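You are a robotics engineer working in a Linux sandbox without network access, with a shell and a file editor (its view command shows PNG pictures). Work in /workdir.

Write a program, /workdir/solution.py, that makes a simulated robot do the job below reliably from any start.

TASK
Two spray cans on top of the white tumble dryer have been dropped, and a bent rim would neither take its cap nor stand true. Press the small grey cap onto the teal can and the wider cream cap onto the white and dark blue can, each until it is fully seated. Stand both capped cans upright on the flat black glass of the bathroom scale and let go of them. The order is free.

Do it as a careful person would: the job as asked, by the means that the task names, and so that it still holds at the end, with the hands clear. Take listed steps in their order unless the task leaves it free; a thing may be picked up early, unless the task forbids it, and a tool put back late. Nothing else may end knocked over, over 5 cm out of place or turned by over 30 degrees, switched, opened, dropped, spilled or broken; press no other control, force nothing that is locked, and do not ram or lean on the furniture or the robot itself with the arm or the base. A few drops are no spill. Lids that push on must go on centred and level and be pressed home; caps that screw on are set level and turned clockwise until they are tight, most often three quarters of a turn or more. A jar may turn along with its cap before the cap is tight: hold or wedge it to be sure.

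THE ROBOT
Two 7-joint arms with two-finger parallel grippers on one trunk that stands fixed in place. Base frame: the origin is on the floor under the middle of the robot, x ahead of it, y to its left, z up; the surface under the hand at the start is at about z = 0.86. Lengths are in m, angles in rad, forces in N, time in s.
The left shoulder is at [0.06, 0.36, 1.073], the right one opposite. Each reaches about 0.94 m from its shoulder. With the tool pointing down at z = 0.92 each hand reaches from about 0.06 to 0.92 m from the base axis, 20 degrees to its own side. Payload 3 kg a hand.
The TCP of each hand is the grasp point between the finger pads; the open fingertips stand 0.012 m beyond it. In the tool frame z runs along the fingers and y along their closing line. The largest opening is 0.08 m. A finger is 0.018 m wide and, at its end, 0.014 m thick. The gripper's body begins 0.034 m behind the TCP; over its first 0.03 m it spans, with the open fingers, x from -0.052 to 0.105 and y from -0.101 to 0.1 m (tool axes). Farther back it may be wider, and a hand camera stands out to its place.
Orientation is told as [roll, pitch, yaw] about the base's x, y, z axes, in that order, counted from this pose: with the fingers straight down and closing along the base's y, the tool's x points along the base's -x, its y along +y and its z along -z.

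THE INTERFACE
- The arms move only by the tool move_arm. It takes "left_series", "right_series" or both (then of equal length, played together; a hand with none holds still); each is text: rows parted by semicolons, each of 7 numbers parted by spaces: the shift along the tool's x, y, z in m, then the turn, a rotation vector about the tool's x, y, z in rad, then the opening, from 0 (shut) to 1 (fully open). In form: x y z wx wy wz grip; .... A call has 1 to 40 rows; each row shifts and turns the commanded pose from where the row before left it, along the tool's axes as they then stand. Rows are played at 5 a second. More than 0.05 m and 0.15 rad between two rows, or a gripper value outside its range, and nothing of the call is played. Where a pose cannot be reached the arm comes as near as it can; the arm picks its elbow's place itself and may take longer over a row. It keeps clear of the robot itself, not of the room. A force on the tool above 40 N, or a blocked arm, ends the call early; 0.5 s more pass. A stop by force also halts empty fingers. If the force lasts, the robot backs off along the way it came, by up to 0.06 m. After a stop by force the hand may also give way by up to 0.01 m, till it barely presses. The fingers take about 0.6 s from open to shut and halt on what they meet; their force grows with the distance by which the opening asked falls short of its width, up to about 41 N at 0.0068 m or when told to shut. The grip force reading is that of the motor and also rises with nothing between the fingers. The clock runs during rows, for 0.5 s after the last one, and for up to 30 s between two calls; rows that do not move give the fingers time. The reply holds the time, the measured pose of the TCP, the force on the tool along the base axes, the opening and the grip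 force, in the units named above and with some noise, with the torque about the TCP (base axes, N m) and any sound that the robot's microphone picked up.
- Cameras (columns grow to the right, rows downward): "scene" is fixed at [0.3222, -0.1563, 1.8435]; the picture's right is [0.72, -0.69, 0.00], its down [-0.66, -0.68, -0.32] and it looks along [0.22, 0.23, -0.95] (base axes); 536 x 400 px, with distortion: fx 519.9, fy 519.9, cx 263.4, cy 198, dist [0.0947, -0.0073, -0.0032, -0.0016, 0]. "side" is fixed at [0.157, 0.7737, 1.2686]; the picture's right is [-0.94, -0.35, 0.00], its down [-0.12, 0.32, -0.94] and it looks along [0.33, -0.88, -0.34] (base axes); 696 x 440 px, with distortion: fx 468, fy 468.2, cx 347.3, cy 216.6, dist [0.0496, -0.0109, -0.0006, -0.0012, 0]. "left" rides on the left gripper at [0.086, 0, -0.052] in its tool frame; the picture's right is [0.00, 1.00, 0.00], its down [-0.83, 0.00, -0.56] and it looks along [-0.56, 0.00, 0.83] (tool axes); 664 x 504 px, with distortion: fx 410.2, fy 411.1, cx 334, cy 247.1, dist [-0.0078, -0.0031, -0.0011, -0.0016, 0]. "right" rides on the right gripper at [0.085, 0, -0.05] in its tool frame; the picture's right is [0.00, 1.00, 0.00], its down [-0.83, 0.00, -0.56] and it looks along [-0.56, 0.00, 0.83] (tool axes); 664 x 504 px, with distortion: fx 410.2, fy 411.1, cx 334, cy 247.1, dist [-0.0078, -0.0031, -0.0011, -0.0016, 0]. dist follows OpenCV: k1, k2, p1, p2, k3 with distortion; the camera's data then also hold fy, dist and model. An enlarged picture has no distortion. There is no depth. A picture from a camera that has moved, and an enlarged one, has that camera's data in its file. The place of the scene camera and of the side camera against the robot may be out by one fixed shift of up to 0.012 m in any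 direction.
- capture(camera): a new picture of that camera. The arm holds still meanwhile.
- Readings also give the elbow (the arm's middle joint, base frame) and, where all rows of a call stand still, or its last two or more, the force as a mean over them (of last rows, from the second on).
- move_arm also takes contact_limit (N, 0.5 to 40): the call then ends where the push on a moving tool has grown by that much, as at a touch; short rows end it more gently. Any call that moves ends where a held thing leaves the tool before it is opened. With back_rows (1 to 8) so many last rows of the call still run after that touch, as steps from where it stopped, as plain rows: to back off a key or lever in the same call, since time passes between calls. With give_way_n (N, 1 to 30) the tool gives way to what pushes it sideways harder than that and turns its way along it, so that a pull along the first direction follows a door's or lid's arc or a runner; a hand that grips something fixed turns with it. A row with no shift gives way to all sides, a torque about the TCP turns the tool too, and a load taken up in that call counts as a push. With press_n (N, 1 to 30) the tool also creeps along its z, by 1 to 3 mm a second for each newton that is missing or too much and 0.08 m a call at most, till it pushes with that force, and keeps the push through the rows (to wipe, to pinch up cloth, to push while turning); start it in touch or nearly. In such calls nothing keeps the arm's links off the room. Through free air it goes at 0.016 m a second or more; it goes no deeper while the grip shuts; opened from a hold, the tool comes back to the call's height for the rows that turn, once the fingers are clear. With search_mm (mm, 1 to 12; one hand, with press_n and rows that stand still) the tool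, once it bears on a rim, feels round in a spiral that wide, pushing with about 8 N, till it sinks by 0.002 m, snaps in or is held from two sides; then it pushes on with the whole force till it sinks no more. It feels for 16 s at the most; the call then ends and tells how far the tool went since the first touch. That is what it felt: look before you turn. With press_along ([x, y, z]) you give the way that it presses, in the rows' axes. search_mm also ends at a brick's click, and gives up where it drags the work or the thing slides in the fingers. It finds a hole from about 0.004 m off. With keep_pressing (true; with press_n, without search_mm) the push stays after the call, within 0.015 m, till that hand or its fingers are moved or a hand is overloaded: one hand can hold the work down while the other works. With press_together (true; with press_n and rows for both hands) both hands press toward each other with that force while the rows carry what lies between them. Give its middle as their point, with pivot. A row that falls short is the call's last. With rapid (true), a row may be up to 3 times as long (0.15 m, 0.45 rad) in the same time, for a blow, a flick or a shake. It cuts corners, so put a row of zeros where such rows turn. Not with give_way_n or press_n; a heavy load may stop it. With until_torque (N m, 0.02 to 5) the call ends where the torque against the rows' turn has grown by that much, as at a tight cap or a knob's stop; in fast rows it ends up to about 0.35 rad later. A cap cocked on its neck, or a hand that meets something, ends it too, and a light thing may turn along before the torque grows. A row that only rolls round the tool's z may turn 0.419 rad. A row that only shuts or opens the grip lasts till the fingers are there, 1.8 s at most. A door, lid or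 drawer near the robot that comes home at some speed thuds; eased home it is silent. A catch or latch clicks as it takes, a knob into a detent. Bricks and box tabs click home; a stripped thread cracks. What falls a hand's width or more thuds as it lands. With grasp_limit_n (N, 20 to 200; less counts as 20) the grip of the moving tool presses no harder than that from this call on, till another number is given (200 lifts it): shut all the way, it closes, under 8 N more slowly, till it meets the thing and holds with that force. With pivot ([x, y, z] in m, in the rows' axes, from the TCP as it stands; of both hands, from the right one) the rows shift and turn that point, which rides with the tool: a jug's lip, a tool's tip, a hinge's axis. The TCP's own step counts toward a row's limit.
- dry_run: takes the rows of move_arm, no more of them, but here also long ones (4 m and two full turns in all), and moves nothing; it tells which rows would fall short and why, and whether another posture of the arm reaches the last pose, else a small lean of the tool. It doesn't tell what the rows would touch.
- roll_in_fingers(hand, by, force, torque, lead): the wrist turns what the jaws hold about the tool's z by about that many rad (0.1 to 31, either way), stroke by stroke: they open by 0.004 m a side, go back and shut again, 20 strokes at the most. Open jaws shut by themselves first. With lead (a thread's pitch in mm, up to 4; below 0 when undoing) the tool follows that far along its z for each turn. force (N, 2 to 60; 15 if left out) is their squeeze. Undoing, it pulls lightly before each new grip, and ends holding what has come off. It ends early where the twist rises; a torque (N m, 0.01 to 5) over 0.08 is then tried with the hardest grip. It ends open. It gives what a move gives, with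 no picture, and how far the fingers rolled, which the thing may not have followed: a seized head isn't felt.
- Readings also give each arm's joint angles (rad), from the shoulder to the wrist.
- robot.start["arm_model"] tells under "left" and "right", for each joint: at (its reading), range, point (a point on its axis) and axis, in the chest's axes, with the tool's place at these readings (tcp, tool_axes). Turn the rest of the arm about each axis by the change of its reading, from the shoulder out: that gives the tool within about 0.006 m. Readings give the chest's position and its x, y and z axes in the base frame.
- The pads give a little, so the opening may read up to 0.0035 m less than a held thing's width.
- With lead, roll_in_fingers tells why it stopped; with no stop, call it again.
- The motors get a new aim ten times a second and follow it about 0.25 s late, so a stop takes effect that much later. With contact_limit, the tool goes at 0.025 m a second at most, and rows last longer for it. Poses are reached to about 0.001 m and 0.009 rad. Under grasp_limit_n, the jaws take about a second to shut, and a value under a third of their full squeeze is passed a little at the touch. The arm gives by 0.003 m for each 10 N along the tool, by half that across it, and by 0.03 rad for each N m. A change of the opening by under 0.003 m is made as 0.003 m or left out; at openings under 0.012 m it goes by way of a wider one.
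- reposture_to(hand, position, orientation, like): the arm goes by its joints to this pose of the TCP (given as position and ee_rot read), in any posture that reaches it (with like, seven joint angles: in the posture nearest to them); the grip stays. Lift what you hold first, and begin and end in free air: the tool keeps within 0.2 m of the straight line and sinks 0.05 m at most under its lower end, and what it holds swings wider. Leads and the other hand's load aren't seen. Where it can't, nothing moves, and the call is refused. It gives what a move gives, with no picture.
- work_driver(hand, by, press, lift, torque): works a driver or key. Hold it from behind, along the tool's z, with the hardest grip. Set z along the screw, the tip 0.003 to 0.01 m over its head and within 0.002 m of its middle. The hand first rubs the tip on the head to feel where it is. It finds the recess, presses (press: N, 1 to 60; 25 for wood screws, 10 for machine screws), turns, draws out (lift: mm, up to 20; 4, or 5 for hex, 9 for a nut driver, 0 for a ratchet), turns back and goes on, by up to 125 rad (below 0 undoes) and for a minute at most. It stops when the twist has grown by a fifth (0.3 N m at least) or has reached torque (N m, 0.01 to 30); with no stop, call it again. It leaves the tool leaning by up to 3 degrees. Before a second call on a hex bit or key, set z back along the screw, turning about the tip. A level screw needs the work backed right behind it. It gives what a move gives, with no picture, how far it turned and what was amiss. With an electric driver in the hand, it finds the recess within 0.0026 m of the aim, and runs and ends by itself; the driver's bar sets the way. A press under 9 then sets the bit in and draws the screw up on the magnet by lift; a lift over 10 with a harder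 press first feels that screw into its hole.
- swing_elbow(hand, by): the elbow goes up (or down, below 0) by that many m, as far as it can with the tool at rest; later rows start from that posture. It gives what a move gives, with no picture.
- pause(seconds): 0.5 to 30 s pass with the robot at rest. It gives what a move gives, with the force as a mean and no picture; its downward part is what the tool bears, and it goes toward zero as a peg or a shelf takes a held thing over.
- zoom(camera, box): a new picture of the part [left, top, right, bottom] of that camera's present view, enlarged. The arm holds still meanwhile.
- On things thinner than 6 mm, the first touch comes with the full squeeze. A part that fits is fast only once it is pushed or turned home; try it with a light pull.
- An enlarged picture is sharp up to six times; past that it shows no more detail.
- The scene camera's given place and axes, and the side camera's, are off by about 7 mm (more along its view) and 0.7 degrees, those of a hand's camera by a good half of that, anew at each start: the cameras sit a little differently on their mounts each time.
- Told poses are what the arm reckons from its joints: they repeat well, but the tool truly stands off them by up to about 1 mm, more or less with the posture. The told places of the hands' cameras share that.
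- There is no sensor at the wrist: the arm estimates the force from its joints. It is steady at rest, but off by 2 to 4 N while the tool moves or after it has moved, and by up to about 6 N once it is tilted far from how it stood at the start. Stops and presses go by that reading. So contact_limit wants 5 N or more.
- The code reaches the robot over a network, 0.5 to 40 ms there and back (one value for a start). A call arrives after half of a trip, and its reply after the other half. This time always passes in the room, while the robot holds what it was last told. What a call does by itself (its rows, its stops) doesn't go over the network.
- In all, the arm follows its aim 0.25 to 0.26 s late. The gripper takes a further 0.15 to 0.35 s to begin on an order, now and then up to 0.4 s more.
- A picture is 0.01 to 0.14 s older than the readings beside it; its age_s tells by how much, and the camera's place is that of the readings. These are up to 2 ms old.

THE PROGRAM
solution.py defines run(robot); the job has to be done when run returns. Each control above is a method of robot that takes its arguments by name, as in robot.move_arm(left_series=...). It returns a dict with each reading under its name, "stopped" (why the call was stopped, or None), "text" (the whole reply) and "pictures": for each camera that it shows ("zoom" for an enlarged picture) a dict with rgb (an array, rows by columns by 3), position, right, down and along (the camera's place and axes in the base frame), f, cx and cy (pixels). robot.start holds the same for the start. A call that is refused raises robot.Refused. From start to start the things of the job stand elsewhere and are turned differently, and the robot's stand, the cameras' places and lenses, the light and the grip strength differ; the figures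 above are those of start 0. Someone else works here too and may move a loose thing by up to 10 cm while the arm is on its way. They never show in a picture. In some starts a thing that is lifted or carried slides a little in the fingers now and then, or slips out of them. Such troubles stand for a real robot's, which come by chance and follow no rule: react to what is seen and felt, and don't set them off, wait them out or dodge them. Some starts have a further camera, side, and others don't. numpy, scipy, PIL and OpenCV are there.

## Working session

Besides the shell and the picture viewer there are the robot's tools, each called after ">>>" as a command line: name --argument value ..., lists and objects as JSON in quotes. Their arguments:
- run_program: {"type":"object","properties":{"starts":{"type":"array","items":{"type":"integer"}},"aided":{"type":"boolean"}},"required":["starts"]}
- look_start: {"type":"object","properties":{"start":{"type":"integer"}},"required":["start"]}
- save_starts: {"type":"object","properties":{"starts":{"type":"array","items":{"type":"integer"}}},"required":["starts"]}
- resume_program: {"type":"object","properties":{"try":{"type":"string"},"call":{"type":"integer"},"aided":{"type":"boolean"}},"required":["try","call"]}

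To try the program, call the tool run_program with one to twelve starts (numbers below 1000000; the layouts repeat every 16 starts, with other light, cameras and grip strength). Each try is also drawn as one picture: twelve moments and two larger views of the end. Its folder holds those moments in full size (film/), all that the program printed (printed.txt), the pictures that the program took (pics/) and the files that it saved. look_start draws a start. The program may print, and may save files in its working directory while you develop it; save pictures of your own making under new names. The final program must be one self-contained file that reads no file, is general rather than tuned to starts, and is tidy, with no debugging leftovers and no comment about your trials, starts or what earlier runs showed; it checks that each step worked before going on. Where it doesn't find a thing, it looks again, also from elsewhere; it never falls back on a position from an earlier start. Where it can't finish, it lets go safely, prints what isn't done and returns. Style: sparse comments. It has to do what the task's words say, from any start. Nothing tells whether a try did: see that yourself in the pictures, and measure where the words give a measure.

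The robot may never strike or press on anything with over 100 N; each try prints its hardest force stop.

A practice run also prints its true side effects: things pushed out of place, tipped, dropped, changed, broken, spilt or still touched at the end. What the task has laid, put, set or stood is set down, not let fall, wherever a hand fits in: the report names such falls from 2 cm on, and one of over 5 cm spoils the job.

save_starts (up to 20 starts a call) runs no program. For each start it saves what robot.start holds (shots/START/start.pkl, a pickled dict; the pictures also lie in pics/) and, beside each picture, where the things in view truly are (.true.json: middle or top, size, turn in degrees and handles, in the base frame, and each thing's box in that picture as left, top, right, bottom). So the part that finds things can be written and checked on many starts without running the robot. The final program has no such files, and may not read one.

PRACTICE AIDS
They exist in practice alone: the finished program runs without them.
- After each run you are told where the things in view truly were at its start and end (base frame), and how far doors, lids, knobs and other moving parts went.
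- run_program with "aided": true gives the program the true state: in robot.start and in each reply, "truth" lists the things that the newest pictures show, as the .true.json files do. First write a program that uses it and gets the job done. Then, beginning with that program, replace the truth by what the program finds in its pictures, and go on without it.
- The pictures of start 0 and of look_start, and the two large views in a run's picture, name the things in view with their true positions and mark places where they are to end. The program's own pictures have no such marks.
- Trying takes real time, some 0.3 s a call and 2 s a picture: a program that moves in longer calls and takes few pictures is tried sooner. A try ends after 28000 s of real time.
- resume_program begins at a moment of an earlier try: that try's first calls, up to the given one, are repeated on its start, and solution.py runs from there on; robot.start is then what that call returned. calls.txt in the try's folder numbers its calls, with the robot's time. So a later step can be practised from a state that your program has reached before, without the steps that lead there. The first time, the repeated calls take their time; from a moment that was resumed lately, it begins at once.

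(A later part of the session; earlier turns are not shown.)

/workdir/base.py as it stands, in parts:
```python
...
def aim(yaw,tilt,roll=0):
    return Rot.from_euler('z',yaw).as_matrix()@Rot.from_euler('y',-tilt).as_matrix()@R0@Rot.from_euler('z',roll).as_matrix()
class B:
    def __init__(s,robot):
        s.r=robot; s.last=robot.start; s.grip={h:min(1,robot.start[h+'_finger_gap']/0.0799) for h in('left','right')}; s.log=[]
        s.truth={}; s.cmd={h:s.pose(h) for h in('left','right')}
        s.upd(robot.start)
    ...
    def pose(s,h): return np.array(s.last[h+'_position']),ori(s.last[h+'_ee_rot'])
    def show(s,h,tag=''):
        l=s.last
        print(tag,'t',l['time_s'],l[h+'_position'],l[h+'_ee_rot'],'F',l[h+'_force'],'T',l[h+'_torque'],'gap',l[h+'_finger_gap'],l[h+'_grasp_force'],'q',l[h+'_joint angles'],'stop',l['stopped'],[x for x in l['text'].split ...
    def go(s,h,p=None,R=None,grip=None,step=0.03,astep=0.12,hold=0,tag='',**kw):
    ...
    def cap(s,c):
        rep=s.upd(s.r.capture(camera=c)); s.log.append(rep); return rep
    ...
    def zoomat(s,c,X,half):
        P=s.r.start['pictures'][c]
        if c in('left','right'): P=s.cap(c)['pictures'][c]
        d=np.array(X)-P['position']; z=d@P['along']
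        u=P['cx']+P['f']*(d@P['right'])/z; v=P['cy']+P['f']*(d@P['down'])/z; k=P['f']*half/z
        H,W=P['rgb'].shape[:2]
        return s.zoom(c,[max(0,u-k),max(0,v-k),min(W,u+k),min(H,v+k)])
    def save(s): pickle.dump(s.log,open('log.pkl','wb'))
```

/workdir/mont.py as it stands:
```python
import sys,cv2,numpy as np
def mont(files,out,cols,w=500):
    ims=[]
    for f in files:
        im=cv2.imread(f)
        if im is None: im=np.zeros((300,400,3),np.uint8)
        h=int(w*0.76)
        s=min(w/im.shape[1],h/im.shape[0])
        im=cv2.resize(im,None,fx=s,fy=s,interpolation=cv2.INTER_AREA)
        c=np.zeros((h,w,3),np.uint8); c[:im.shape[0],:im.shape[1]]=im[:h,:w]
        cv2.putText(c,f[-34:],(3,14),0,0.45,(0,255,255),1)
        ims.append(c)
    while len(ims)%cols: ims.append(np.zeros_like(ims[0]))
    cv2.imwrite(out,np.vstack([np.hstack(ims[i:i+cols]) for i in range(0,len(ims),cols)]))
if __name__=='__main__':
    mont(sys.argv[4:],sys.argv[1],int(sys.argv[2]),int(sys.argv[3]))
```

>>> run_program --starts '[0,16,32]' --aided true

```text
start 0: the program ran to its end; ended at 57 s after 61 calls; force stops 1, the hardest at 130 N; side effects: none; picture: runs/004_start0/film.png
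truly, at the start (base frame, m): air freshener bottle middle [0.508, -0.017, 0.94], turned 97.0 degrees; bathroom scale pan top [0.526, 0.24, 0.874], turned 90.0 degrees; air freshener can middle [0.761, -0.134, 0.947], turned -110.0 degrees; air freshener nozzle middle [0.508, -0.017, 1.041], slid to -0.0 (shut 0.0, open 0.004); air freshener cap middle [0.42, -0.12, 0.87], turned 90.0 degrees; bathroom scale middle [0.544, 0.24, 0.862], turned 90.0 degrees; laundry tongs middle [0.31, -0.424, 0.875], turned 90.0 degrees; ironing press lid middle [0.672, -0.6, 1.165], turned to 61.7 degrees (shut 0.0, open 62.0); lid middle [0.644, 0.01, 0.876], turned 90.0 degrees; hand wash bottle middle [0.758, -0.073, 1.495], turned -82.0 degrees; linen napkin middle [0.596, -0.596, 0.971], its own corners [[0.711, -0.725, 0.971], [0.72, -0.491, 0.972], [0.498, -0.476, 0.971], [0.488, -0.711, 0.972]], 100% lying open
truly, at the end (base frame, m): air freshener bottle middle [0.492, 0.036, 0.94], turned 112.0 degrees; bathroom scale pan top [0.527, 0.252, 0.874], turned 94.0 degrees; air freshener can middle [0.761, -0.134, 0.947], turned -110.0 degrees; air freshener cap middle [0.492, 0.036, 1.043], turned 105.0 degrees; air freshener nozzle middle [0.492, 0.036, 1.041], slid to -0.0 (shut 0.0, open 0.004); lid middle [0.663, 0.075, 0.876], turned 17.0 degrees; bathroom scale middle [0.545, 0.253, 0.862], turned 94.0 degrees; hand wash bottle middle [0.758, -0.073, 1.495], turned -82.0 degrees
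truly, parts that move: air freshener nozzle slides from 0 (shut) to 4 (open) mm: -0 at the start, -0 to -0 on the way, -0 at the end; ironing press lid turns from 0 (shut) to 62 (open) degrees: 61.7 at the start, 61.7 to 61.7 on the way, 61.7 at the end; tumble dryer start button slides from 0 (shut) to 2 (open) mm: -0 at the start, -0 to -0 on the way, -0 at the end; tumble dryer power button slides from 0 (shut) to 2 (open) mm: -0 at the start, -0 to -0 on the way, -0 at the end; tumble dryer program dial turns from 0 (shut) to 315 (open) degrees: -0 at the start, -0 to -0 on the way, -0 at the end; tumble dryer water tank slides from 0 (shut) to 200 (open) mm: 0 at the start, 0 to 0 on the way, 0 at the end
1.0482] [0.0, 0.002, 0.899] F [1.9, -0.1, 0.0] T [-0.26, 0.24, 0.15] gap 0.038 40.6 q [0.419, 0.138, 0.309, 1.962, -0.049, 1.052, -0.148] stop stopped in row 19 (right hand): the force on the tool changed by as much as was asked; the commanded pose now lies on the row's line, as far along as the tool got ["stopped in row 19 (right hand): the force on the tool changed by as much as was asked; the commanded pose now lies on the row's line, as far along as the tool got"]
([0.5, 0.022, 1.043], 0) ([0.5, 0.022, 0.94], 0)
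grip t 43.5 [0.6451, 0.0095, 0.8822] [0.007, 0.6, -2.639] F [0.7, 2.2, -1.1] T [-0.26, 0.17, -0.22] gap 0.0 28.3 q [0.672, 0.571, -0.113, 2.051, -0.031, -0.075, -3.016] stop None ['the right forearm leant on something, up to 5 N', 'stops so far: 1, the hardest at 130 N']
OFF [-0.0011  0.001 ] 0.0015 ([0.663, 0.075, 0.876], 0)
above t 50.1 [0.7604, -0.1333, 1.0603] [0.007, 0.6, -2.639] F [0.8, 1.4, 0.8] T [0.09, 0.01, -0.08] gap 0.0 28.5 q [0.414, 0.361, -0.105, 1.824, 0.351, 0.382, -3.602] stop None ['stops so far: 1, the hardest at 130 N']
touch t 51.4 [0.7604, -0.1335, 1.0604] [0.009, 0.606, -2.639] F [0.8, 1.5, -0.3] T [-0.06, -0.05, -0.18] gap 0.0 28.0 q [0.356, 0.358, -0.042, 1.831, 0.305, 0.368, -3.573] stop stopped in row 4 (right hand): the force on the tool changed by as much as was asked; the commanded pose now lies on the row's line, as far along as the tool got ['stops so far: 1, the hardest at 130 N', "stopped in row 4 (right hand): the force on the tool changed by as much as was asked; the commanded pose now lies on the row's line, as far along as the tool got"]
([0.663, 0.075, 0.876], 0) ([0.761, -0.134, 0.947], 0)
p10 t 53.2 [0.7644, -0.1308, 1.0607] [0.007, 0.609, -2.641] F [-1.5, 0.4, 12.3] T [-0.04, -0.02, -0.26] gap 0.0 28.0 q [0.353, 0.372, -0.038, 1.812, 0.305, 0.37, -3.571] stop None ['stops so far: 1, the hardest at 130 N']
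([0.663, 0.075, 0.876], 0) ([0.763, -0.133, 0.948], 1)
p25 t 55.1 [0.7714, -0.1279, 1.0617] [0.011, 0.623, -2.639] F [-1.7, 1.2, 28.1] T [-0.28, -0.04, -0.24] gap 0.0 28.5 q [0.347, 0.393, -0.031, 1.784, 0.305, 0.363, -3.571] stop None ['stops so far: 1, the hardest at 130 N']
([0.663, 0.075, 0.876], 0) ([0.767, -0.131, 0.949], 4)
lift t 57.4 [0.7726, -0.1269, 1.0872] [-0.003, 0.58, -2.64] F [1.1, 1.1, -0.9] T [-0.22, 0.25, -0.04] gap 0.0 28.2 q [0.297, 0.372, 0.016, 1.726, 0.223, 0.483, -3.503] stop None ['stops so far: 1, the hardest at 130 N']
([0.663, 0.075, 0.876], 0) ([0.761, -0.134, 0.947], 0)

start 16: the program ran to its end; ended at 65 s after 67 calls; force stops 1, the hardest at 60 N; side effects: none; picture: runs/004_start16/film.png
truly, at the start (base frame, m): air freshener bottle middle [0.508, -0.017, 0.94], turned 97.0 degrees; bathroom scale pan top [0.526, 0.24, 0.874], turned 90.0 degrees; air freshener can middle [0.761, -0.134, 0.947], turned -110.0 degrees; air freshener nozzle middle [0.508, -0.017, 1.041], slid to -0.0 (shut 0.0, open 0.004); air freshener cap middle [0.42, -0.12, 0.87], turned 90.0 degrees; bathroom scale middle [0.544, 0.24, 0.862], turned 90.0 degrees; laundry tongs middle [0.311, -0.424, 0.875], turned 90.0 degrees; lid middle [0.644, 0.01, 0.876], turned 90.0 degrees; ironing press lid middle [0.672, -0.6, 1.165], turned to 61.7 degrees (shut 0.0, open 62.0)
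truly, at the end (base frame, m): air freshener bottle middle [0.465, 0.178, 0.964], turned 97.0 degrees; bathroom scale pan top [0.526, 0.24, 0.874], turned 90.0 degrees; air freshener can middle [0.585, 0.163, 0.971], turned -109.0 degrees; lid middle [0.585, 0.163, 1.064], turned 85.0 degrees; air freshener cap middle [0.465, 0.178, 1.067], turned 96.0 degrees; air freshener nozzle middle [0.465, 0.178, 1.065], slid to -0.0 (shut 0.0, open 0.004); bathroom scale middle [0.544, 0.24, 0.862], turned 90.0 degrees; tumble dryer water tank middle [0.368, 0.299, 0.768], slid to 0.0 (shut 0.0, open 0.2)
truly, parts that move: air freshener nozzle slides from 0 (shut) to 4 (open) mm: -0 at the start, -0 to -0 on the way, -0 at the end; ironing press lid turns from 0 (shut) to 62 (open) degrees: 61.7 at the start, 61.7 to 61.7 on the way, 61.7 at the end; tumble dryer start button slides from 0 (shut) to 2 (open) mm: -0 at the start, -0 to -0 on the way, -0 at the end; tumble dryer power button slides from 0 (shut) to 2 (open) mm: -0 at the start, -0 to -0 on the way, -0 at the end; tumble dryer program dial turns from 0 (shut) to 315 (open) degrees: -0 at the start, -0 to -0 on the way, -0 at the end; tumble dryer water tank slides from 0 (shut) to 200 (open) mm: 0 at the start, 0 to 0 on the way, 0 at the end
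0.6, -2.628] F [0.0, -2.7, 1.6] T [0.33, -0.33, 0.24] gap 0.0522 20.4 q [0.712, 0.572, -0.164, 2.046, -0.056, -0.066, -2.986] stop None ['stops so far: 1, the hardest at 60 N']
OFF [-0.0014  0.0032] 0.0035 ([0.761, -0.126, 1.108], 1)
above t 48.1 [0.7604, -0.1281, 1.0654] [0.038, 0.6, -2.627] F [1.5, -2.3, -1.2] T [0.29, -0.21, 0.21] gap 0.0557 21.2 q [0.497, 0.363, -0.187, 1.817, 0.337, 0.387, -3.576] stop None ['stops so far: 1, the hardest at 60 N']
touch t 51.0 [0.7609, -0.1294, 1.0502] [0.038, 0.599, -2.627] F [0.3, -2.8, 0.0] T [0.26, -0.11, 0.2] gap 0.056 20.9 q [0.363, 0.375, -0.044, 1.834, 0.248, 0.346, -3.526] stop stopped in row 12 (right hand): the force on the tool changed by as much as was asked; the commanded pose now lies on the row's line, as far along as the tool got ['stops so far: 1, the hardest at 60 N', "stopped in row 12 (right hand): the force on the tool changed by as much as was asked; the commanded pose now lies on the row's line, as far along as the tool got"]
([0.763, -0.128, 1.042], 1) ([0.762, -0.13, 0.948], 1)
p10 t 52.9 [0.7649, -0.1272, 1.0498] [0.04, 0.602, -2.627] F [-1.4, -3.8, 9.9] T [0.24, -0.09, 0.14] gap 0.056 20.9 q [0.363, 0.389, -0.044, 1.817, 0.244, 0.346, -3.52] stop None ['stops so far: 1, the hardest at 60 N']
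([0.767, -0.127, 1.041], 1) ([0.765, -0.13, 0.949], 3)
p25 t 54.7 [0.7724, -0.1226, 1.0481] [0.037, 0.618, -2.627] F [-3.4, -1.5, 24.8] T [0.42, -0.25, 0.04] gap 0.0559 20.9 q [0.351, 0.417, -0.028, 1.787, 0.253, 0.333, -3.529] stop None ['heard: snap', 'stops so far: 1, the hardest at 60 N']
([0.774, -0.122, 1.041], 5) ([0.768, -0.127, 0.95], 5)
lift t 57.0 [0.7736, -0.1225, 1.0758] [0.0, 0.583, -2.641] F [0.6, -1.9, -3.8] T [0.44, -0.32, 0.0] gap 0.0559 21.1 q [0.288, 0.389, 0.033, 1.733, 0.206, 0.452, -3.487] stop None ['stops so far: 1, the hardest at 60 N']
([0.775, -0.122, 1.069], 6) ([0.766, -0.126, 0.977], 6)
down t 62.6 [0.601, 0.1704, 1.0724] [0.0, 0.583, -2.641] F [0.8, -2.1, -1.6] T [0.27, -0.23, 0.22] gap 0.0559 20.7 q [0.867, 0.415, -0.094, 1.696, -0.264, 0.483, -2.649] stop stopped in row 5 (right hand): the force on the tool changed by as much as was asked; the commanded pose now lies on the row's line, as far along as the tool got ['stops so far: 1, the hardest at 60 N', "stopped in row 5 (right hand): the force on the tool changed by as much as was asked; the commanded pose now lies on the row's line, as far along as the tool got"]
([0.585, 0.163, 1.064], 0) ([0.585, 0.163, 0.971], 0)

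start 32: the program ran to its end; ended at 64 s after 67 calls; force stops 1, the hardest at 60 N; side effects: none; picture: runs/004_start32/film.png
truly, at the start (base frame, m): air freshener bottle middle [0.508, -0.017, 0.94], turned 97.0 degrees; bathroom scale pan top [0.526, 0.24, 0.874], turned 90.0 degrees; air freshener can middle [0.761, -0.134, 0.947], turned -110.0 degrees; air freshener nozzle middle [0.508, -0.017, 1.041], slid to -0.0 (shut 0.0, open 0.004); bathroom scale middle [0.544, 0.24, 0.862], turned 90.0 degrees; air freshener cap middle [0.42, -0.12, 0.87], turned 90.0 degrees; lid middle [0.644, 0.01, 0.876], turned 90.0 degrees
truly, at the end (base frame, m): air freshener bottle middle [0.468, 0.198, 0.964], turned 97.0 degrees; bathroom scale pan top [0.526, 0.24, 0.874], turned 90.0 degrees; air freshener can middle [0.596, 0.17, 0.971], turned -110.0 degrees; lid middle [0.596, 0.17, 1.064], turned 89.0 degrees; air freshener cap middle [0.468, 0.198, 1.067], turned 90.0 degrees; air freshener nozzle middle [0.468, 0.198, 1.065], slid to -0.0 (shut 0.0, open 0.004); bathroom scale middle [0.544, 0.24, 0.862], turned 90.0 degrees
truly, parts that move: air freshener nozzle slides from 0 (shut) to 4 (open) mm: -0 at the start, -0 to -0 on the way, -0 at the end; tumble dryer power button slides from 0 (shut) to 2 (open) mm: -0 at the start, -0 to -0 on the way, -0 at the end; tumble dryer program dial turns from 0 (shut) to 315 (open) degrees: -0 at the start, -0 to -0 on the way, -0 at the end; tumble dryer water tank slides from 0 (shut) to 200 (open) mm: 0 at the start, 0 to 0 on the way, 0 at the end; ironing press lid turns from 0 (shut) to 62 (open) degrees: 61.7 at the start, 61.7 to 61.7 on the way, 61.7 at the end
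613, -2.643] F [1.3, -1.4, 0.5] T [-0.1, 0.25, 0.03] gap 0.0503 33.1 q [0.649, 0.593, -0.105, 2.042, -0.119, -0.101, -2.937] stop None ['stops so far: 1, the hardest at 60 N']
OFF [ 0.0007 -0.0014] 0.0015 ([0.766, -0.135, 1.111], 0)
above t 46.1 [0.7612, -0.137, 1.0601] [-0.003, 0.604, -2.644] F [0.5, -0.9, -1.0] T [0.05, 0.11, -0.01] gap 0.0559 34.3 q [0.326, 0.358, -0.017, 1.829, 0.316, 0.377, -3.587] stop None ['stops so far: 1, the hardest at 60 N']
touch t 49.4 [0.7609, -0.1368, 1.0402] [-0.004, 0.609, -2.644] F [0.2, -1.1, 0.1] T [0.05, 0.11, 0.09] gap 0.0559 33.9 q [0.143, 0.387, 0.18, 1.855, 0.178, 0.312, -3.505] stop stopped in row 14 (right hand): the force on the tool changed by as much as was asked; the commanded pose now lies on the row's line, as far along as the tool got ['stops so far: 1, the hardest at 60 N', "stopped in row 14 (right hand): the force on the tool changed by as much as was asked; the commanded pose now lies on the row's line, as far along as the tool got"]
([0.767, -0.134, 1.041], 1) ([0.766, -0.134, 0.948], 0)
p10 t 51.1 [0.7646, -0.1356, 1.0403] [-0.004, 0.607, -2.644] F [-1.4, -1.7, 10.2] T [-0.27, 0.18, 0.21] gap 0.0559 33.7 q [0.145, 0.4, 0.178, 1.838, 0.171, 0.319, -3.498] stop None ['stops so far: 1, the hardest at 60 N']
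([0.77, -0.133, 1.041], 1) ([0.767, -0.134, 0.948], 2)
p25 t 52.9 [0.7695, -0.1326, 1.0397] [0.0, 0.604, -2.644] F [-5.1, -4.4, 25.2] T [-0.22, 0.55, 0.09] gap 0.0557 34.0 q [0.157, 0.417, 0.168, 1.808, 0.154, 0.333, -3.48] stop None ['heard: snap', 'stops so far: 1, the hardest at 60 N']
([0.775, -0.13, 1.041], 3) ([0.77, -0.132, 0.949], 3)
lift t 55.1 [0.7712, -0.1317, 1.0681] [0.0, 0.604, -2.644] F [1.5, -1.4, -4.3] T [0.06, 0.04, -0.08] gap 0.0557 34.0 q [0.103, 0.387, 0.223, 1.782, 0.096, 0.391, -3.431] stop None ['stops so far: 1, the hardest at 60 N']
([0.777, -0.129, 1.069], 3) ([0.772, -0.131, 0.977], 3)
down t 61.2 [0.6003, 0.1711, 1.0637] [-0.005, 0.602, -2.642] F [1.7, -1.1, -2.3] T [-0.01, 0.34, 0.28] gap 0.0557 34.6 q [0.74, 0.421, 0.047, 1.712, -0.396, 0.452, -2.559] stop stopped in row 6 (right hand): the force on the tool changed by as much as was asked; the commanded pose now lies on the row's line, as far along as the tool got ['stops so far: 1, the hardest at 60 N', "stopped in row 6 (right hand): the force on the tool changed by as much as was asked; the commanded pose now lies on the row's line, as far along as the tool got"]
([0.596, 0.17, 1.064], 0) ([0.596, 0.17, 0.971], 0)
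```

```bash
cd /workdir; for s in 0 16 32; do echo == $s; sed -E 's/ q \[[^]]*\]//; s/ T \[[^]]*\]//; s/stop stopped in (row [0-9]+)[^[]*/STOP \1 /; s/"stopped in row.*"//; s/stops so far: //' runs/004_start$s/printed.txt | head -17 | cut -c1-200; done
```

```text
== 0
grip t 7.3 [0.4199, -0.1193, 0.8758] [0.0, -0.002, 0.899] F [1.4, 0.5, 1.2] gap 0.034 41.0 stop None []
OFF [ 0.0003 -0.0015] 0.0015 ([0.508, -0.018, 1.105], 0)
above t 13.4 [0.5084, -0.0183, 1.0676] [0.002, -0.002, 0.899] F [1.6, 0.6, -0.3] gap 0.0376 40.6 stop None []
touch t 15.9 [0.5084, -0.0174, 1.0552] [0.002, 0.0, 0.899] F [1.1, 0.1, -0.1] gap 0.038 40.8 STOP row 10 []
([0.508, -0.018, 1.05], 0) ([0.508, -0.018, 0.94], 0)
p10 t 17.8 [0.5086, -0.0175, 1.049] [-0.002, -0.007, 0.898] F [1.0, 0.7, 9.9] gap 0.038 41.5 stop None []
([0.508, -0.018, 1.044], 0) ([0.508, -0.018, 0.94], 0)
p25 t 19.6 [0.5087, -0.0173, 1.0484] [-0.002, -0.007, 0.898] F [-2.7, -2.8, 23.0] gap 0.038 40.9 stop None ['heard: snap']
([0.508, -0.018, 1.043], 0) ([0.508, -0.018, 0.94], 0)
lift t 21.9 [0.5079, -0.0178, 1.08] [0.0, 0.002, 0.899] F [1.0, 0.6, -2.6] gap 0.038 40.7 stop None []
([0.508, -0.018, 1.075], 0) ([0.508, -0.019, 0.972], 0)
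down t 27.5 [0.5009, 0.0242, 1.0482] [0.0, 0.002, 0.899] F [1.9, -0.1, 0.0] gap 0.038 40.6 STOP row 19 []
([0.5, 0.022, 1.043], 0) ([0.5, 0.022, 0.94], 0)
grip t 43.5 [0.6451, 0.0095, 0.8822] [0.007, 0.6, -2.639] F [0.7, 2.2, -1.1] gap 0.0 28.3 stop None ['the right forearm leant on something, up to 5 N', '1, the hardest at 130 N']
OFF [-0.0011  0.001 ] 0.0015 ([0.663, 0.075, 0.876], 0)
above t 50.1 [0.7604, -0.1333, 1.0603] [0.007, 0.6, -2.639] F [0.8, 1.4, 0.8] gap 0.0 28.5 stop None ['1, the hardest at 130 N']
touch t 51.4 [0.7604, -0.1335, 1.0604] [0.009, 0.606, -2.639] F [0.8, 1.5, -0.3] gap 0.0 28.0 STOP row 4 ['1, the hardest at 130 N', ]
== 16
grip t 7.3 [0.4203, -0.1201, 0.8751] [-0.003, -0.002, 0.899] F [2.5, -0.8, -0.4] gap 0.0352 21.2 stop None []
OFF [-0.0002  0.0015] 0.0015 ([0.509, -0.015, 1.105], 0)
above t 13.3 [0.5078, -0.0156, 1.0669] [0.0, 0.002, 0.899] F [0.8, -0.4, 0.1] gap 0.0378 21.3 stop None []
touch t 15.7 [0.5076, -0.0154, 1.055] [-0.002, 0.002, 0.899] F [0.7, -0.4, 2.4] gap 0.038 20.9 STOP row 9 []
([0.508, -0.015, 1.05], 0) ([0.508, -0.017, 0.94], 0)
p10 t 17.5 [0.5079, -0.0152, 1.0549] [-0.005, 0.002, 0.897] F [-0.5, -1.1, 9.5] gap 0.038 20.9 stop None []
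([0.509, -0.015, 1.05], 0) ([0.508, -0.017, 0.94], 0)
p25 t 19.4 [0.5092, -0.015, 1.0443] [-0.003, -0.014, 0.897] F [-1.9, -1.9, 23.9] gap 0.0378 21.2 stop None ['heard: snap']
([0.509, -0.016, 1.043], 2) ([0.508, -0.017, 0.94], 1)
lift t 21.7 [0.5081, -0.0152, 1.0767] [0.003, 0.012, 0.899] F [2.3, -1.0, -3.6] gap 0.0378 21.1 stop None []
([0.508, -0.016, 1.076], 3) ([0.504, -0.02, 0.973], 3)
down t 26.2 [0.4719, 0.1853, 1.069] [0.003, 0.014, 0.899] F [1.1, -2.2, -1.6] gap 0.0378 20.7 STOP row 6 []
([0.465, 0.178, 1.067], 0) ([0.465, 0.178, 0.964], 0)
grip t 40.6 [0.6483, 0.0067, 0.8841] [0.036, 0.6, -2.628] F [0.0, -2.7, 1.6] gap 0.0522 20.4 stop None ['1, the hardest at 60 N']
OFF [-0.0014  0.0032] 0.0035 ([0.761, -0.126, 1.108], 1)
above t 48.1 [0.7604, -0.1281, 1.0654] [0.038, 0.6, -2.627] F [1.5, -2.3, -1.2] gap 0.0557 21.2 stop None ['1, the hardest at 60 N']
touch t 51.0 [0.7609, -0.1294, 1.0502] [0.038, 0.599, -2.627] F [0.3, -2.8, 0.0] gap 0.056 20.9 STOP row 12 ['1, the hardest at 60 N', ]
== 32
grip t 7.2 [0.4204, -0.1201, 0.8755] [0.0, 0.004, 0.899] F [1.4, 0.2, 1.3] gap 0.0338 33.7 stop None []
OFF [-0.0001 -0.0015] 0.0015 ([0.508, -0.018, 1.106], 0)
above t 12.8 [0.5079, -0.0185, 1.0678] [-0.002, 0.0, 0.9] F [0.4, -0.2, -0.2] gap 0.0376 34.1 stop None []
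touch t 15.2 [0.5077, -0.0181, 1.0556] [-0.002, 0.0, 0.9] F [0.5, -0.9, 1.0] gap 0.038 33.7 STOP row 9 []
([0.508, -0.018, 1.05], 0) ([0.508, -0.017, 0.94], 0)
p10 t 17.0 [0.508, -0.0179, 1.0494] [-0.002, -0.003, 0.901] F [0.3, -1.5, 9.4] gap 0.038 34.1 stop None []
([0.509, -0.018, 1.044], 0) ([0.508, -0.018, 0.94], 0)
p25 t 18.7 [0.5078, -0.0178, 1.0481] [-0.002, -0.009, 0.9] F [-3.9, -3.8, 26.7] gap 0.038 33.8 stop None ['heard: snap']
([0.508, -0.018, 1.043], 0) ([0.508, -0.018, 0.94], 0)
lift t 21.0 [0.5077, -0.0184, 1.0794] [0.003, 0.01, 0.901] F [0.9, 0.1, -2.7] gap 0.038 33.8 stop None []
([0.508, -0.018, 1.074], 1) ([0.507, -0.019, 0.971], 1)
down t 25.7 [0.4694, 0.2004, 1.0723] [0.003, 0.01, 0.901] F [-1.0, -1.4, -0.8] gap 0.038 34.0 STOP row 6 []
([0.468, 0.198, 1.067], 0) ([0.468, 0.198, 0.964], 0)
grip t 39.2 [0.6463, 0.0113, 0.8751] [0.0, 0.613, -2.643] F [1.3, -1.4, 0.5] gap 0.0503 33.1 stop None ['1, the hardest at 60 N']
OFF [ 0.0007 -0.0014] 0.0015 ([0.766, -0.135, 1.111], 0)
above t 46.1 [0.7612, -0.137, 1.0601] [-0.003, 0.604, -2.644] F [0.5, -0.9, -1.0] gap 0.0559 34.3 stop None ['1, the hardest at 60 N']
touch t 49.4 [0.7609, -0.1368, 1.0402] [-0.004, 0.609, -2.644] F [0.2, -1.1, 0.1] gap 0.0559 33.9 STOP row 14 ['1, the hardest at 60 N', ]
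```

View /workdir/runs/004_start32/film.png

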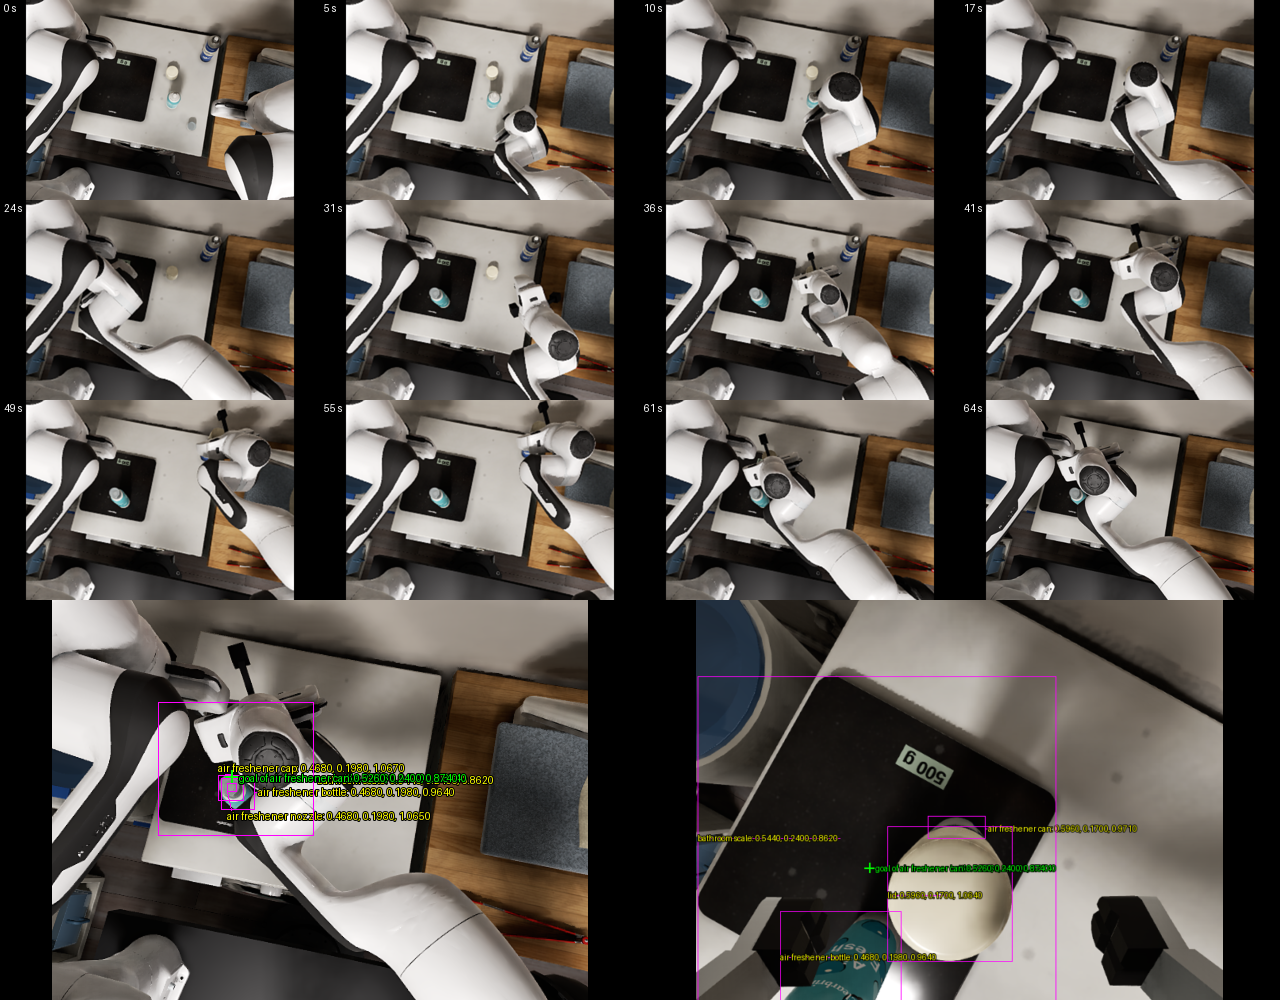

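```bash
cd /workdir; for s in 0 16 32; do echo == $s; grep -v "capture\|zoom" runs/004_start$s/calls.txt | cut -c1-170 | sed -n 11,30p | tr '\n' ';'; echo; done; ls runs/004_start0/film; python3 mont.py m.png 4 400 runs/004_start0/film/*
```

```text
== 0
21 19.6 s move_arm;25 21.9 s move_arm;28 23.2 s move_arm;29 27.5 s move_arm;30 29.3 s move_arm;31 30.0 s move_arm;34 33.6 s move_arm;35 37.1 s move_arm;36 39.2 s move_arm;38 41.0 s move_arm;40 43.5 s move_arm;41 45.6 s move_arm;43 47.6 s move_arm;45 48.6 s move_arm;48 50.1 s move_arm;49 51.4 s move_arm;52 53.2 s move_arm;55 55.1 s move_arm;59 57.4 s move_arm;
== 16
21 19.4 s move_arm;25 21.7 s move_arm;28 24.5 s move_arm;29 26.2 s move_arm;30 27.9 s move_arm;31 28.6 s move_arm;34 31.5 s move_arm;35 35.0 s move_arm;36 37.0 s move_arm;38 38.5 s move_arm;40 40.6 s move_arm;41 42.8 s move_arm;43 45.5 s move_arm;45 46.7 s move_arm;48 48.1 s move_arm;49 51.0 s move_arm;52 52.9 s move_arm;55 54.7 s move_arm;59 57.0 s move_arm;62 61.0 s move_arm;
== 32
21 18.7 s move_arm;25 21.0 s move_arm;28 23.9 s move_arm;29 25.7 s move_arm;30 27.4 s move_arm;31 28.1 s move_arm;34 30.9 s move_arm;35 34.2 s move_arm;36 36.2 s move_arm;38 37.1 s move_arm;40 39.2 s move_arm;41 41.3 s move_arm;43 43.3 s move_arm;45 44.2 s move_arm;48 46.1 s move_arm;49 49.4 s move_arm;52 51.1 s move_arm;55 52.9 s move_arm;59 55.1 s move_arm;62 59.5 s move_arm;
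00_0s.png
01_5s.png
02_11s.png
03_16s.png
04_22s.png
05_28s.png
06_34s.png
07_39s.png
08_46s.png
09_51s.png
10_57s.png
11_57s.png
```

View /workdir/m.png

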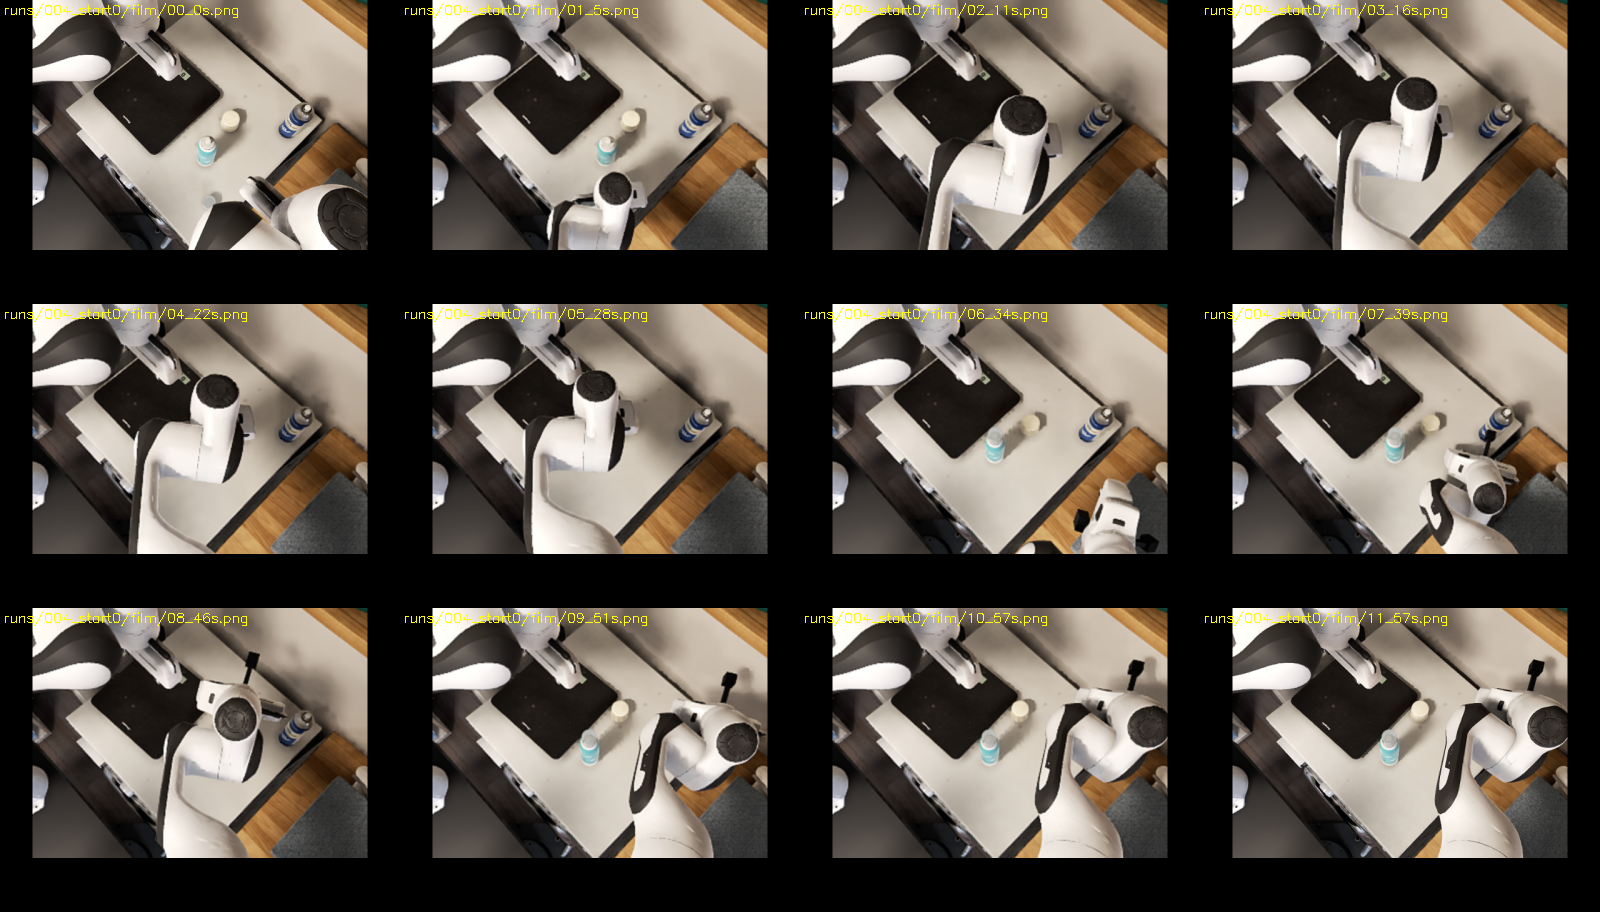

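```bash
cd /workdir; python3 - <<'E'
s=open('base.py').read()
s=s.replace("print(tag,'t',","print(tag,'t',").replace("and 'joints allow' not in x])","and 'joints allow' not in x],file=s.f,flush=True)")
s=s.replace("s.truth={};","s.f=open('trace.txt','w'); s.truth={};")
open('base.py','w').write(s)
E
cat base.py > solution.py; cat >> solution.py <<'E'
def run(robot):
    b=B(robot); h='right'
    rng=np.random.default_rng(int(robot.start['pictures']['scene']['rgb'].sum()))
    def T(n):
        b.cap('side'); t=b.truth[n]; return t['centre'],t['tilt']
    def P(*a): print(*a,file=b.f,flush=True)
    b.go('left',[0.3,0.55,1.25])
    for can,cap,yaw,tilt,roll,zg,zs,dest in(('air freshener bottle','air freshener cap',0.9,0,0,0.875,1.0474,(0.47,0.2)),('air freshener can','lid',0.5,0.6,-np.pi,0.887,1.045,(0.60,0.17))):
        c=np.array(b.truth[can]['centre'])[:2]; k=np.array(b.truth[cap]['centre'])[:2]
        if roll: b.go(h,[0.5,-0.1,1.18],aim(yaw,tilt,roll/2))
        R=aim(yaw,tilt,roll)
        b.go(h,[*k,1.13],R,grip=1)
        b.go(h,[*k,zg+0.06],R)
        b.go(h,[*k,zg],R,step=0.005,contact_limit=10,tag='descend')
        if roll: b.zoomat('side',[*k,0.92],0.12)
        b.go(h,grip=0,hold=2,tag='grip')
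        b.go(h,[*k,1.11],R)
        a=rng.uniform(0,6.28); m=rng.choice([0.0025,0.0035,0.0045]); off=m*np.array([np.cos(a),np.sin(a)])
        b.go(h,[*(c+off),1.11],R)
        P('OFF',off.round(4),m,T(cap))
        b.go(h,[*(c+off),zs+0.02],R,hold=2,tag='above')
        b.go(h,[*(c+off),zs-0.03],R,step=0.002,contact_limit=6,tag='touch'); P(T(cap),T(can))
        Rp=R
        b.go(h,hold=5,press_n=10,press_along=list(R.T@[0,0,-1.]),tag='p10');  b.cmd[h]=b.pose(h);P(T(cap),T(can))
        b.go(h,hold=5,press_n=25,press_along=list(R.T@[0,0,-1.]),tag='p25');  b.cmd[h]=b.pose(h);P(T(cap),T(can))
        b.zoomat('side',[*c,1.04],0.06)
        b.go(h,b.cmd[h][0]+[0,0,0.045],R,step=0.01,hold=3,tag='lift'); P(T(cap),T(can))
        if b.truth[can]['centre'][2]<0.96: return
        z=b.cmd[h][0][2]
        b.go(h,[*dest,z],R,step=0.02)
        b.go(h,[*dest,z-0.04],R,step=0.002,contact_limit=5,tag='down')
        b.go(h,grip=1,hold=3)
        b.go(h,[*dest,1.15],R);P(T(cap),T(can))
    b.save()
E
cat > tr.sh <<'E'
sed -E 's/ T \[[^]]*\]//; s/stop stopped in (row [0-9]+)([^;]*);[^[]*/STOP \1 \2/; s/"stopped in row.*"//; s/stops so far: //; s/stop None //; s/\(right hand\): //; s/the force on the tool changed by as much as was asked/contact/; s/, / /g' $1 | cut -c1-${2:-230}
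E
```

```text
(no output)
```

>>> run_program --starts '[16,32]' --aided true

```text
start 16: the program ran to its end; ended at 26 s after 22 calls; force stops 0; side effects: none; picture: runs/005_start16/film.png
truly, at the start (base frame, m): air freshener bottle middle [0.508, -0.017, 0.94], turned 97.0 degrees; bathroom scale pan top [0.526, 0.24, 0.874], turned 90.0 degrees; air freshener can middle [0.761, -0.134, 0.947], turned -110.0 degrees; air freshener nozzle middle [0.508, -0.017, 1.041], slid to -0.0 (shut 0.0, open 0.004); air freshener cap middle [0.42, -0.12, 0.87], turned 90.0 degrees; bathroom scale middle [0.544, 0.24, 0.862], turned 90.0 degrees; laundry tongs middle [0.311, -0.424, 0.875], turned 90.0 degrees; lid middle [0.644, 0.01, 0.876], turned 90.0 degrees; ironing press lid middle [0.672, -0.6, 1.165], turned to 61.7 degrees (shut 0.0, open 62.0)
truly, at the end (base frame, m): air freshener bottle middle [0.508, -0.017, 0.94], turned 97.0 degrees; bathroom scale pan top [0.526, 0.24, 0.874], turned 90.0 degrees; air freshener can middle [0.761, -0.134, 0.947], turned -110.0 degrees; air freshener nozzle middle [0.508, -0.017, 1.041], slid to -0.0 (shut 0.0, open 0.004); lid middle [0.644, 0.01, 0.876], turned 90.0 degrees; air freshener cap middle [0.639, -0.116, 0.869], turned -17.0 degrees; bathroom scale middle [0.544, 0.24, 0.862], turned 90.0 degrees; tumble dryer power button middle [0.294, -0.04, 0.76], slid to -0.0 (shut 0.0, open 0.002); tumble dryer program dial middle [0.286, 0.115, 0.776], turned to -0.0 degrees (shut 0.0, open 315.0); tumble dryer start button middle [0.294, -0.145, 0.76], slid to -0.0 (shut 0.0, open 0.002)
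truly, parts that move: air freshener nozzle slides from 0 (shut) to 4 (open) mm: -0 at the start, -0 to 3.5 on the way, -0 at the end; ironing press lid turns from 0 (shut) to 62 (open) degrees: 61.7 at the start, 61.7 to 61.7 on the way, 61.7 at the end; tumble dryer start button slides from 0 (shut) to 2 (open) mm: -0 at the start, -0 to -0 on the way, -0 at the end; tumble dryer power button slides from 0 (shut) to 2 (open) mm: -0 at the start, -0 to -0 on the way, -0 at the end; tumble dryer program dial turns from 0 (shut) to 315 (open) degrees: -0 at the start, -0 to -0 on the way, -0 at the end; tumble dryer water tank slides from 0 (shut) to 200 (open) mm: 0 at the start, 0 to 0 on the way, 0 at the end

start 32: the program ran to its end; ended at 26 s after 22 calls; force stops 0; side effects: air freshener/cap is still touched; picture: runs/005_start32/film.png
truly, at the start (base frame, m): air freshener bottle middle [0.508, -0.017, 0.94], turned 97.0 degrees; bathroom scale pan top [0.526, 0.24, 0.874], turned 90.0 degrees; air freshener can middle [0.761, -0.134, 0.947], turned -110.0 degrees; air freshener nozzle middle [0.508, -0.017, 1.041], slid to -0.0 (shut 0.0, open 0.004); bathroom scale middle [0.544, 0.24, 0.862], turned 90.0 degrees; air freshener cap middle [0.42, -0.12, 0.87], turned 90.0 degrees; lid middle [0.644, 0.01, 0.876], turned 90.0 degrees
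truly, at the end (base frame, m): air freshener bottle middle [0.508, -0.017, 0.94], turned 97.0 degrees; bathroom scale pan top [0.526, 0.24, 0.874], turned 90.0 degrees; air freshener can middle [0.761, -0.134, 0.947], turned -110.0 degrees; air freshener cap middle [0.509, -0.019, 1.083], turned 89.0 degrees; air freshener nozzle middle [0.508, -0.017, 1.041], slid to -0.0 (shut 0.0, open 0.004); lid middle [0.644, 0.01, 0.876], turned 90.0 degrees; bathroom scale middle [0.544, 0.24, 0.862], turned 90.0 degrees; tumble dryer power button middle [0.294, -0.04, 0.76], slid to -0.0 (shut 0.0, open 0.002); tumble dryer program dial middle [0.286, 0.115, 0.776], turned to -0.0 degrees (shut 0.0, open 315.0)
truly, parts that move: air freshener nozzle slides from 0 (shut) to 4 (open) mm: -0 at the start, -0 to -0 on the way, -0 at the end; tumble dryer power button slides from 0 (shut) to 2 (open) mm: -0 at the start, -0 to -0 on the way, -0 at the end; tumble dryer program dial turns from 0 (shut) to 315 (open) degrees: -0 at the start, -0 to -0 on the way, -0 at the end; tumble dryer water tank slides from 0 (shut) to 200 (open) mm: 0 at the start, 0 to 0 on the way, 0 at the end
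```

```bash
cd /workdir; for s in 16 32; do echo == $s; bash tr.sh runs/005_start$s/trace.txt | sed -E 's/ q \[[^]]*\]//' | tail -14; done
```

```text
== 16
descend t 10.6 [0.4201 -0.12 0.8745] [-0.003 0.002 0.899] F [0.0 -2.1 0.2] gap 0.08 0.0 []
grip t 12.3 [0.4202 -0.1203 0.8749] [-0.003 0.002 0.899] F [0.6 -1.9 0.4] gap 0.0352 21.4 []
 t 14.6 [0.4196 -0.1203 1.1101] [-0.003 0.002 0.899] F [1.2 -0.5 0.3] gap 0.0352 20.4 []
 t 15.9 [0.4877 -0.0388 1.1106] [-0.003 0.004 0.899] F [1.5 -3.0 0.9] gap 0.0 15.9 STOP row 4  the held thing left the tool['heard: thud' 'stopped in row 4 (right hand): the held thing
OFF [-0.0003  0.0025] 0.0025 ([0.507 -0.109 0.878] 122)
above t 17.3 [0.5079 -0.0144 1.0673] [-0.003 0.002 0.899] F [1.4 -1.1 -1.0] gap 0.0 16.2 []
touch t 19.6 [0.5084 -0.0139 1.0586] [-0.005 0.0 0.899] F [-0.7 -1.3 2.6] gap 0.0 16.0 STOP row 9  contact['heard: click' ]
([0.639 -0.116 0.869] 90) ([0.508 -0.017 0.94] 0)
p10 t 21.5 [0.508 -0.0144 1.0564] [-0.007 -0.004 0.899] F [0.4 -1.8 10.0] gap 0.0 15.5 ['heard: click']
([0.639 -0.116 0.869] 90) ([0.508 -0.017 0.94] 0)
p25 t 23.3 [0.5082 -0.0141 1.0563] [-0.01 -0.007 0.899] F [-2.2 -4.1 24.9] gap 0.0 16.0 []
([0.639 -0.116 0.869] 90) ([0.508 -0.017 0.94] 0)
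lift t 25.6 [0.5078 -0.0146 1.0869] [0.009 0.007 0.899] F [0.3 -3.2 -1.6] gap 0.0 15.6 ['heard: click']
([0.639 -0.116 0.869] 90) ([0.508 -0.017 0.94] 0)
== 32
descend t 10.4 [0.4197 -0.12 0.8753] [-0.003 0.0 0.904] F [0.2 0.1 -1.4] gap 0.08 0.0 []
grip t 12.1 [0.4198 -0.12 0.8754] [-0.003 0.0 0.904] F [0.2 0.0 -1.3] gap 0.0336 33.9 []
 t 14.2 [0.4201 -0.1208 1.1101] [-0.003 0.0 0.904] F [-0.4 -1.6 -0.3] gap 0.0336 34.5 []
 t 15.7 [0.5076 -0.0192 1.1112] [-0.005 0.0 0.904] F [-0.3 -1.1 0.2] gap 0.0336 33.6 []
OFF [-0.0001 -0.0025] 0.0025 ([0.508 -0.019 1.106] 0)
above t 17.6 [0.5078 -0.0195 1.0675] [-0.003 0.002 0.904] F [0.1 -0.9 -1.1] gap 0.038 34.2 []
touch t 20.1 [0.5079 -0.0193 1.0554] [-0.003 0.002 0.904] F [0.9 -0.6 0.2] gap 0.038 34.0 STOP row 10  contact[]
([0.508 -0.019 1.051] 0) ([0.508 -0.017 0.94] 0)
p10 t 21.8 [0.5083 -0.019 1.0553] [0.0 -0.002 0.906] F [-1.0 -1.3 9.6] gap 0.038 34.1 []
([0.509 -0.019 1.05] 0) ([0.508 -0.017 0.94] 0)
p25 t 23.6 [0.5093 -0.0186 1.0547] [0.001 -0.011 0.904] F [-1.7 -2.5 23.5] gap 0.038 34.0 []
([0.51 -0.018 1.05] 1) ([0.508 -0.017 0.94] 0)
lift t 25.8 [0.5084 -0.0191 1.0863] [0.0 0.012 0.895] F [-0.4 0.1 0.2] gap 0.038 33.8 []
([0.509 -0.019 1.083] 1) ([0.508 -0.017 0.94] 0)
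```

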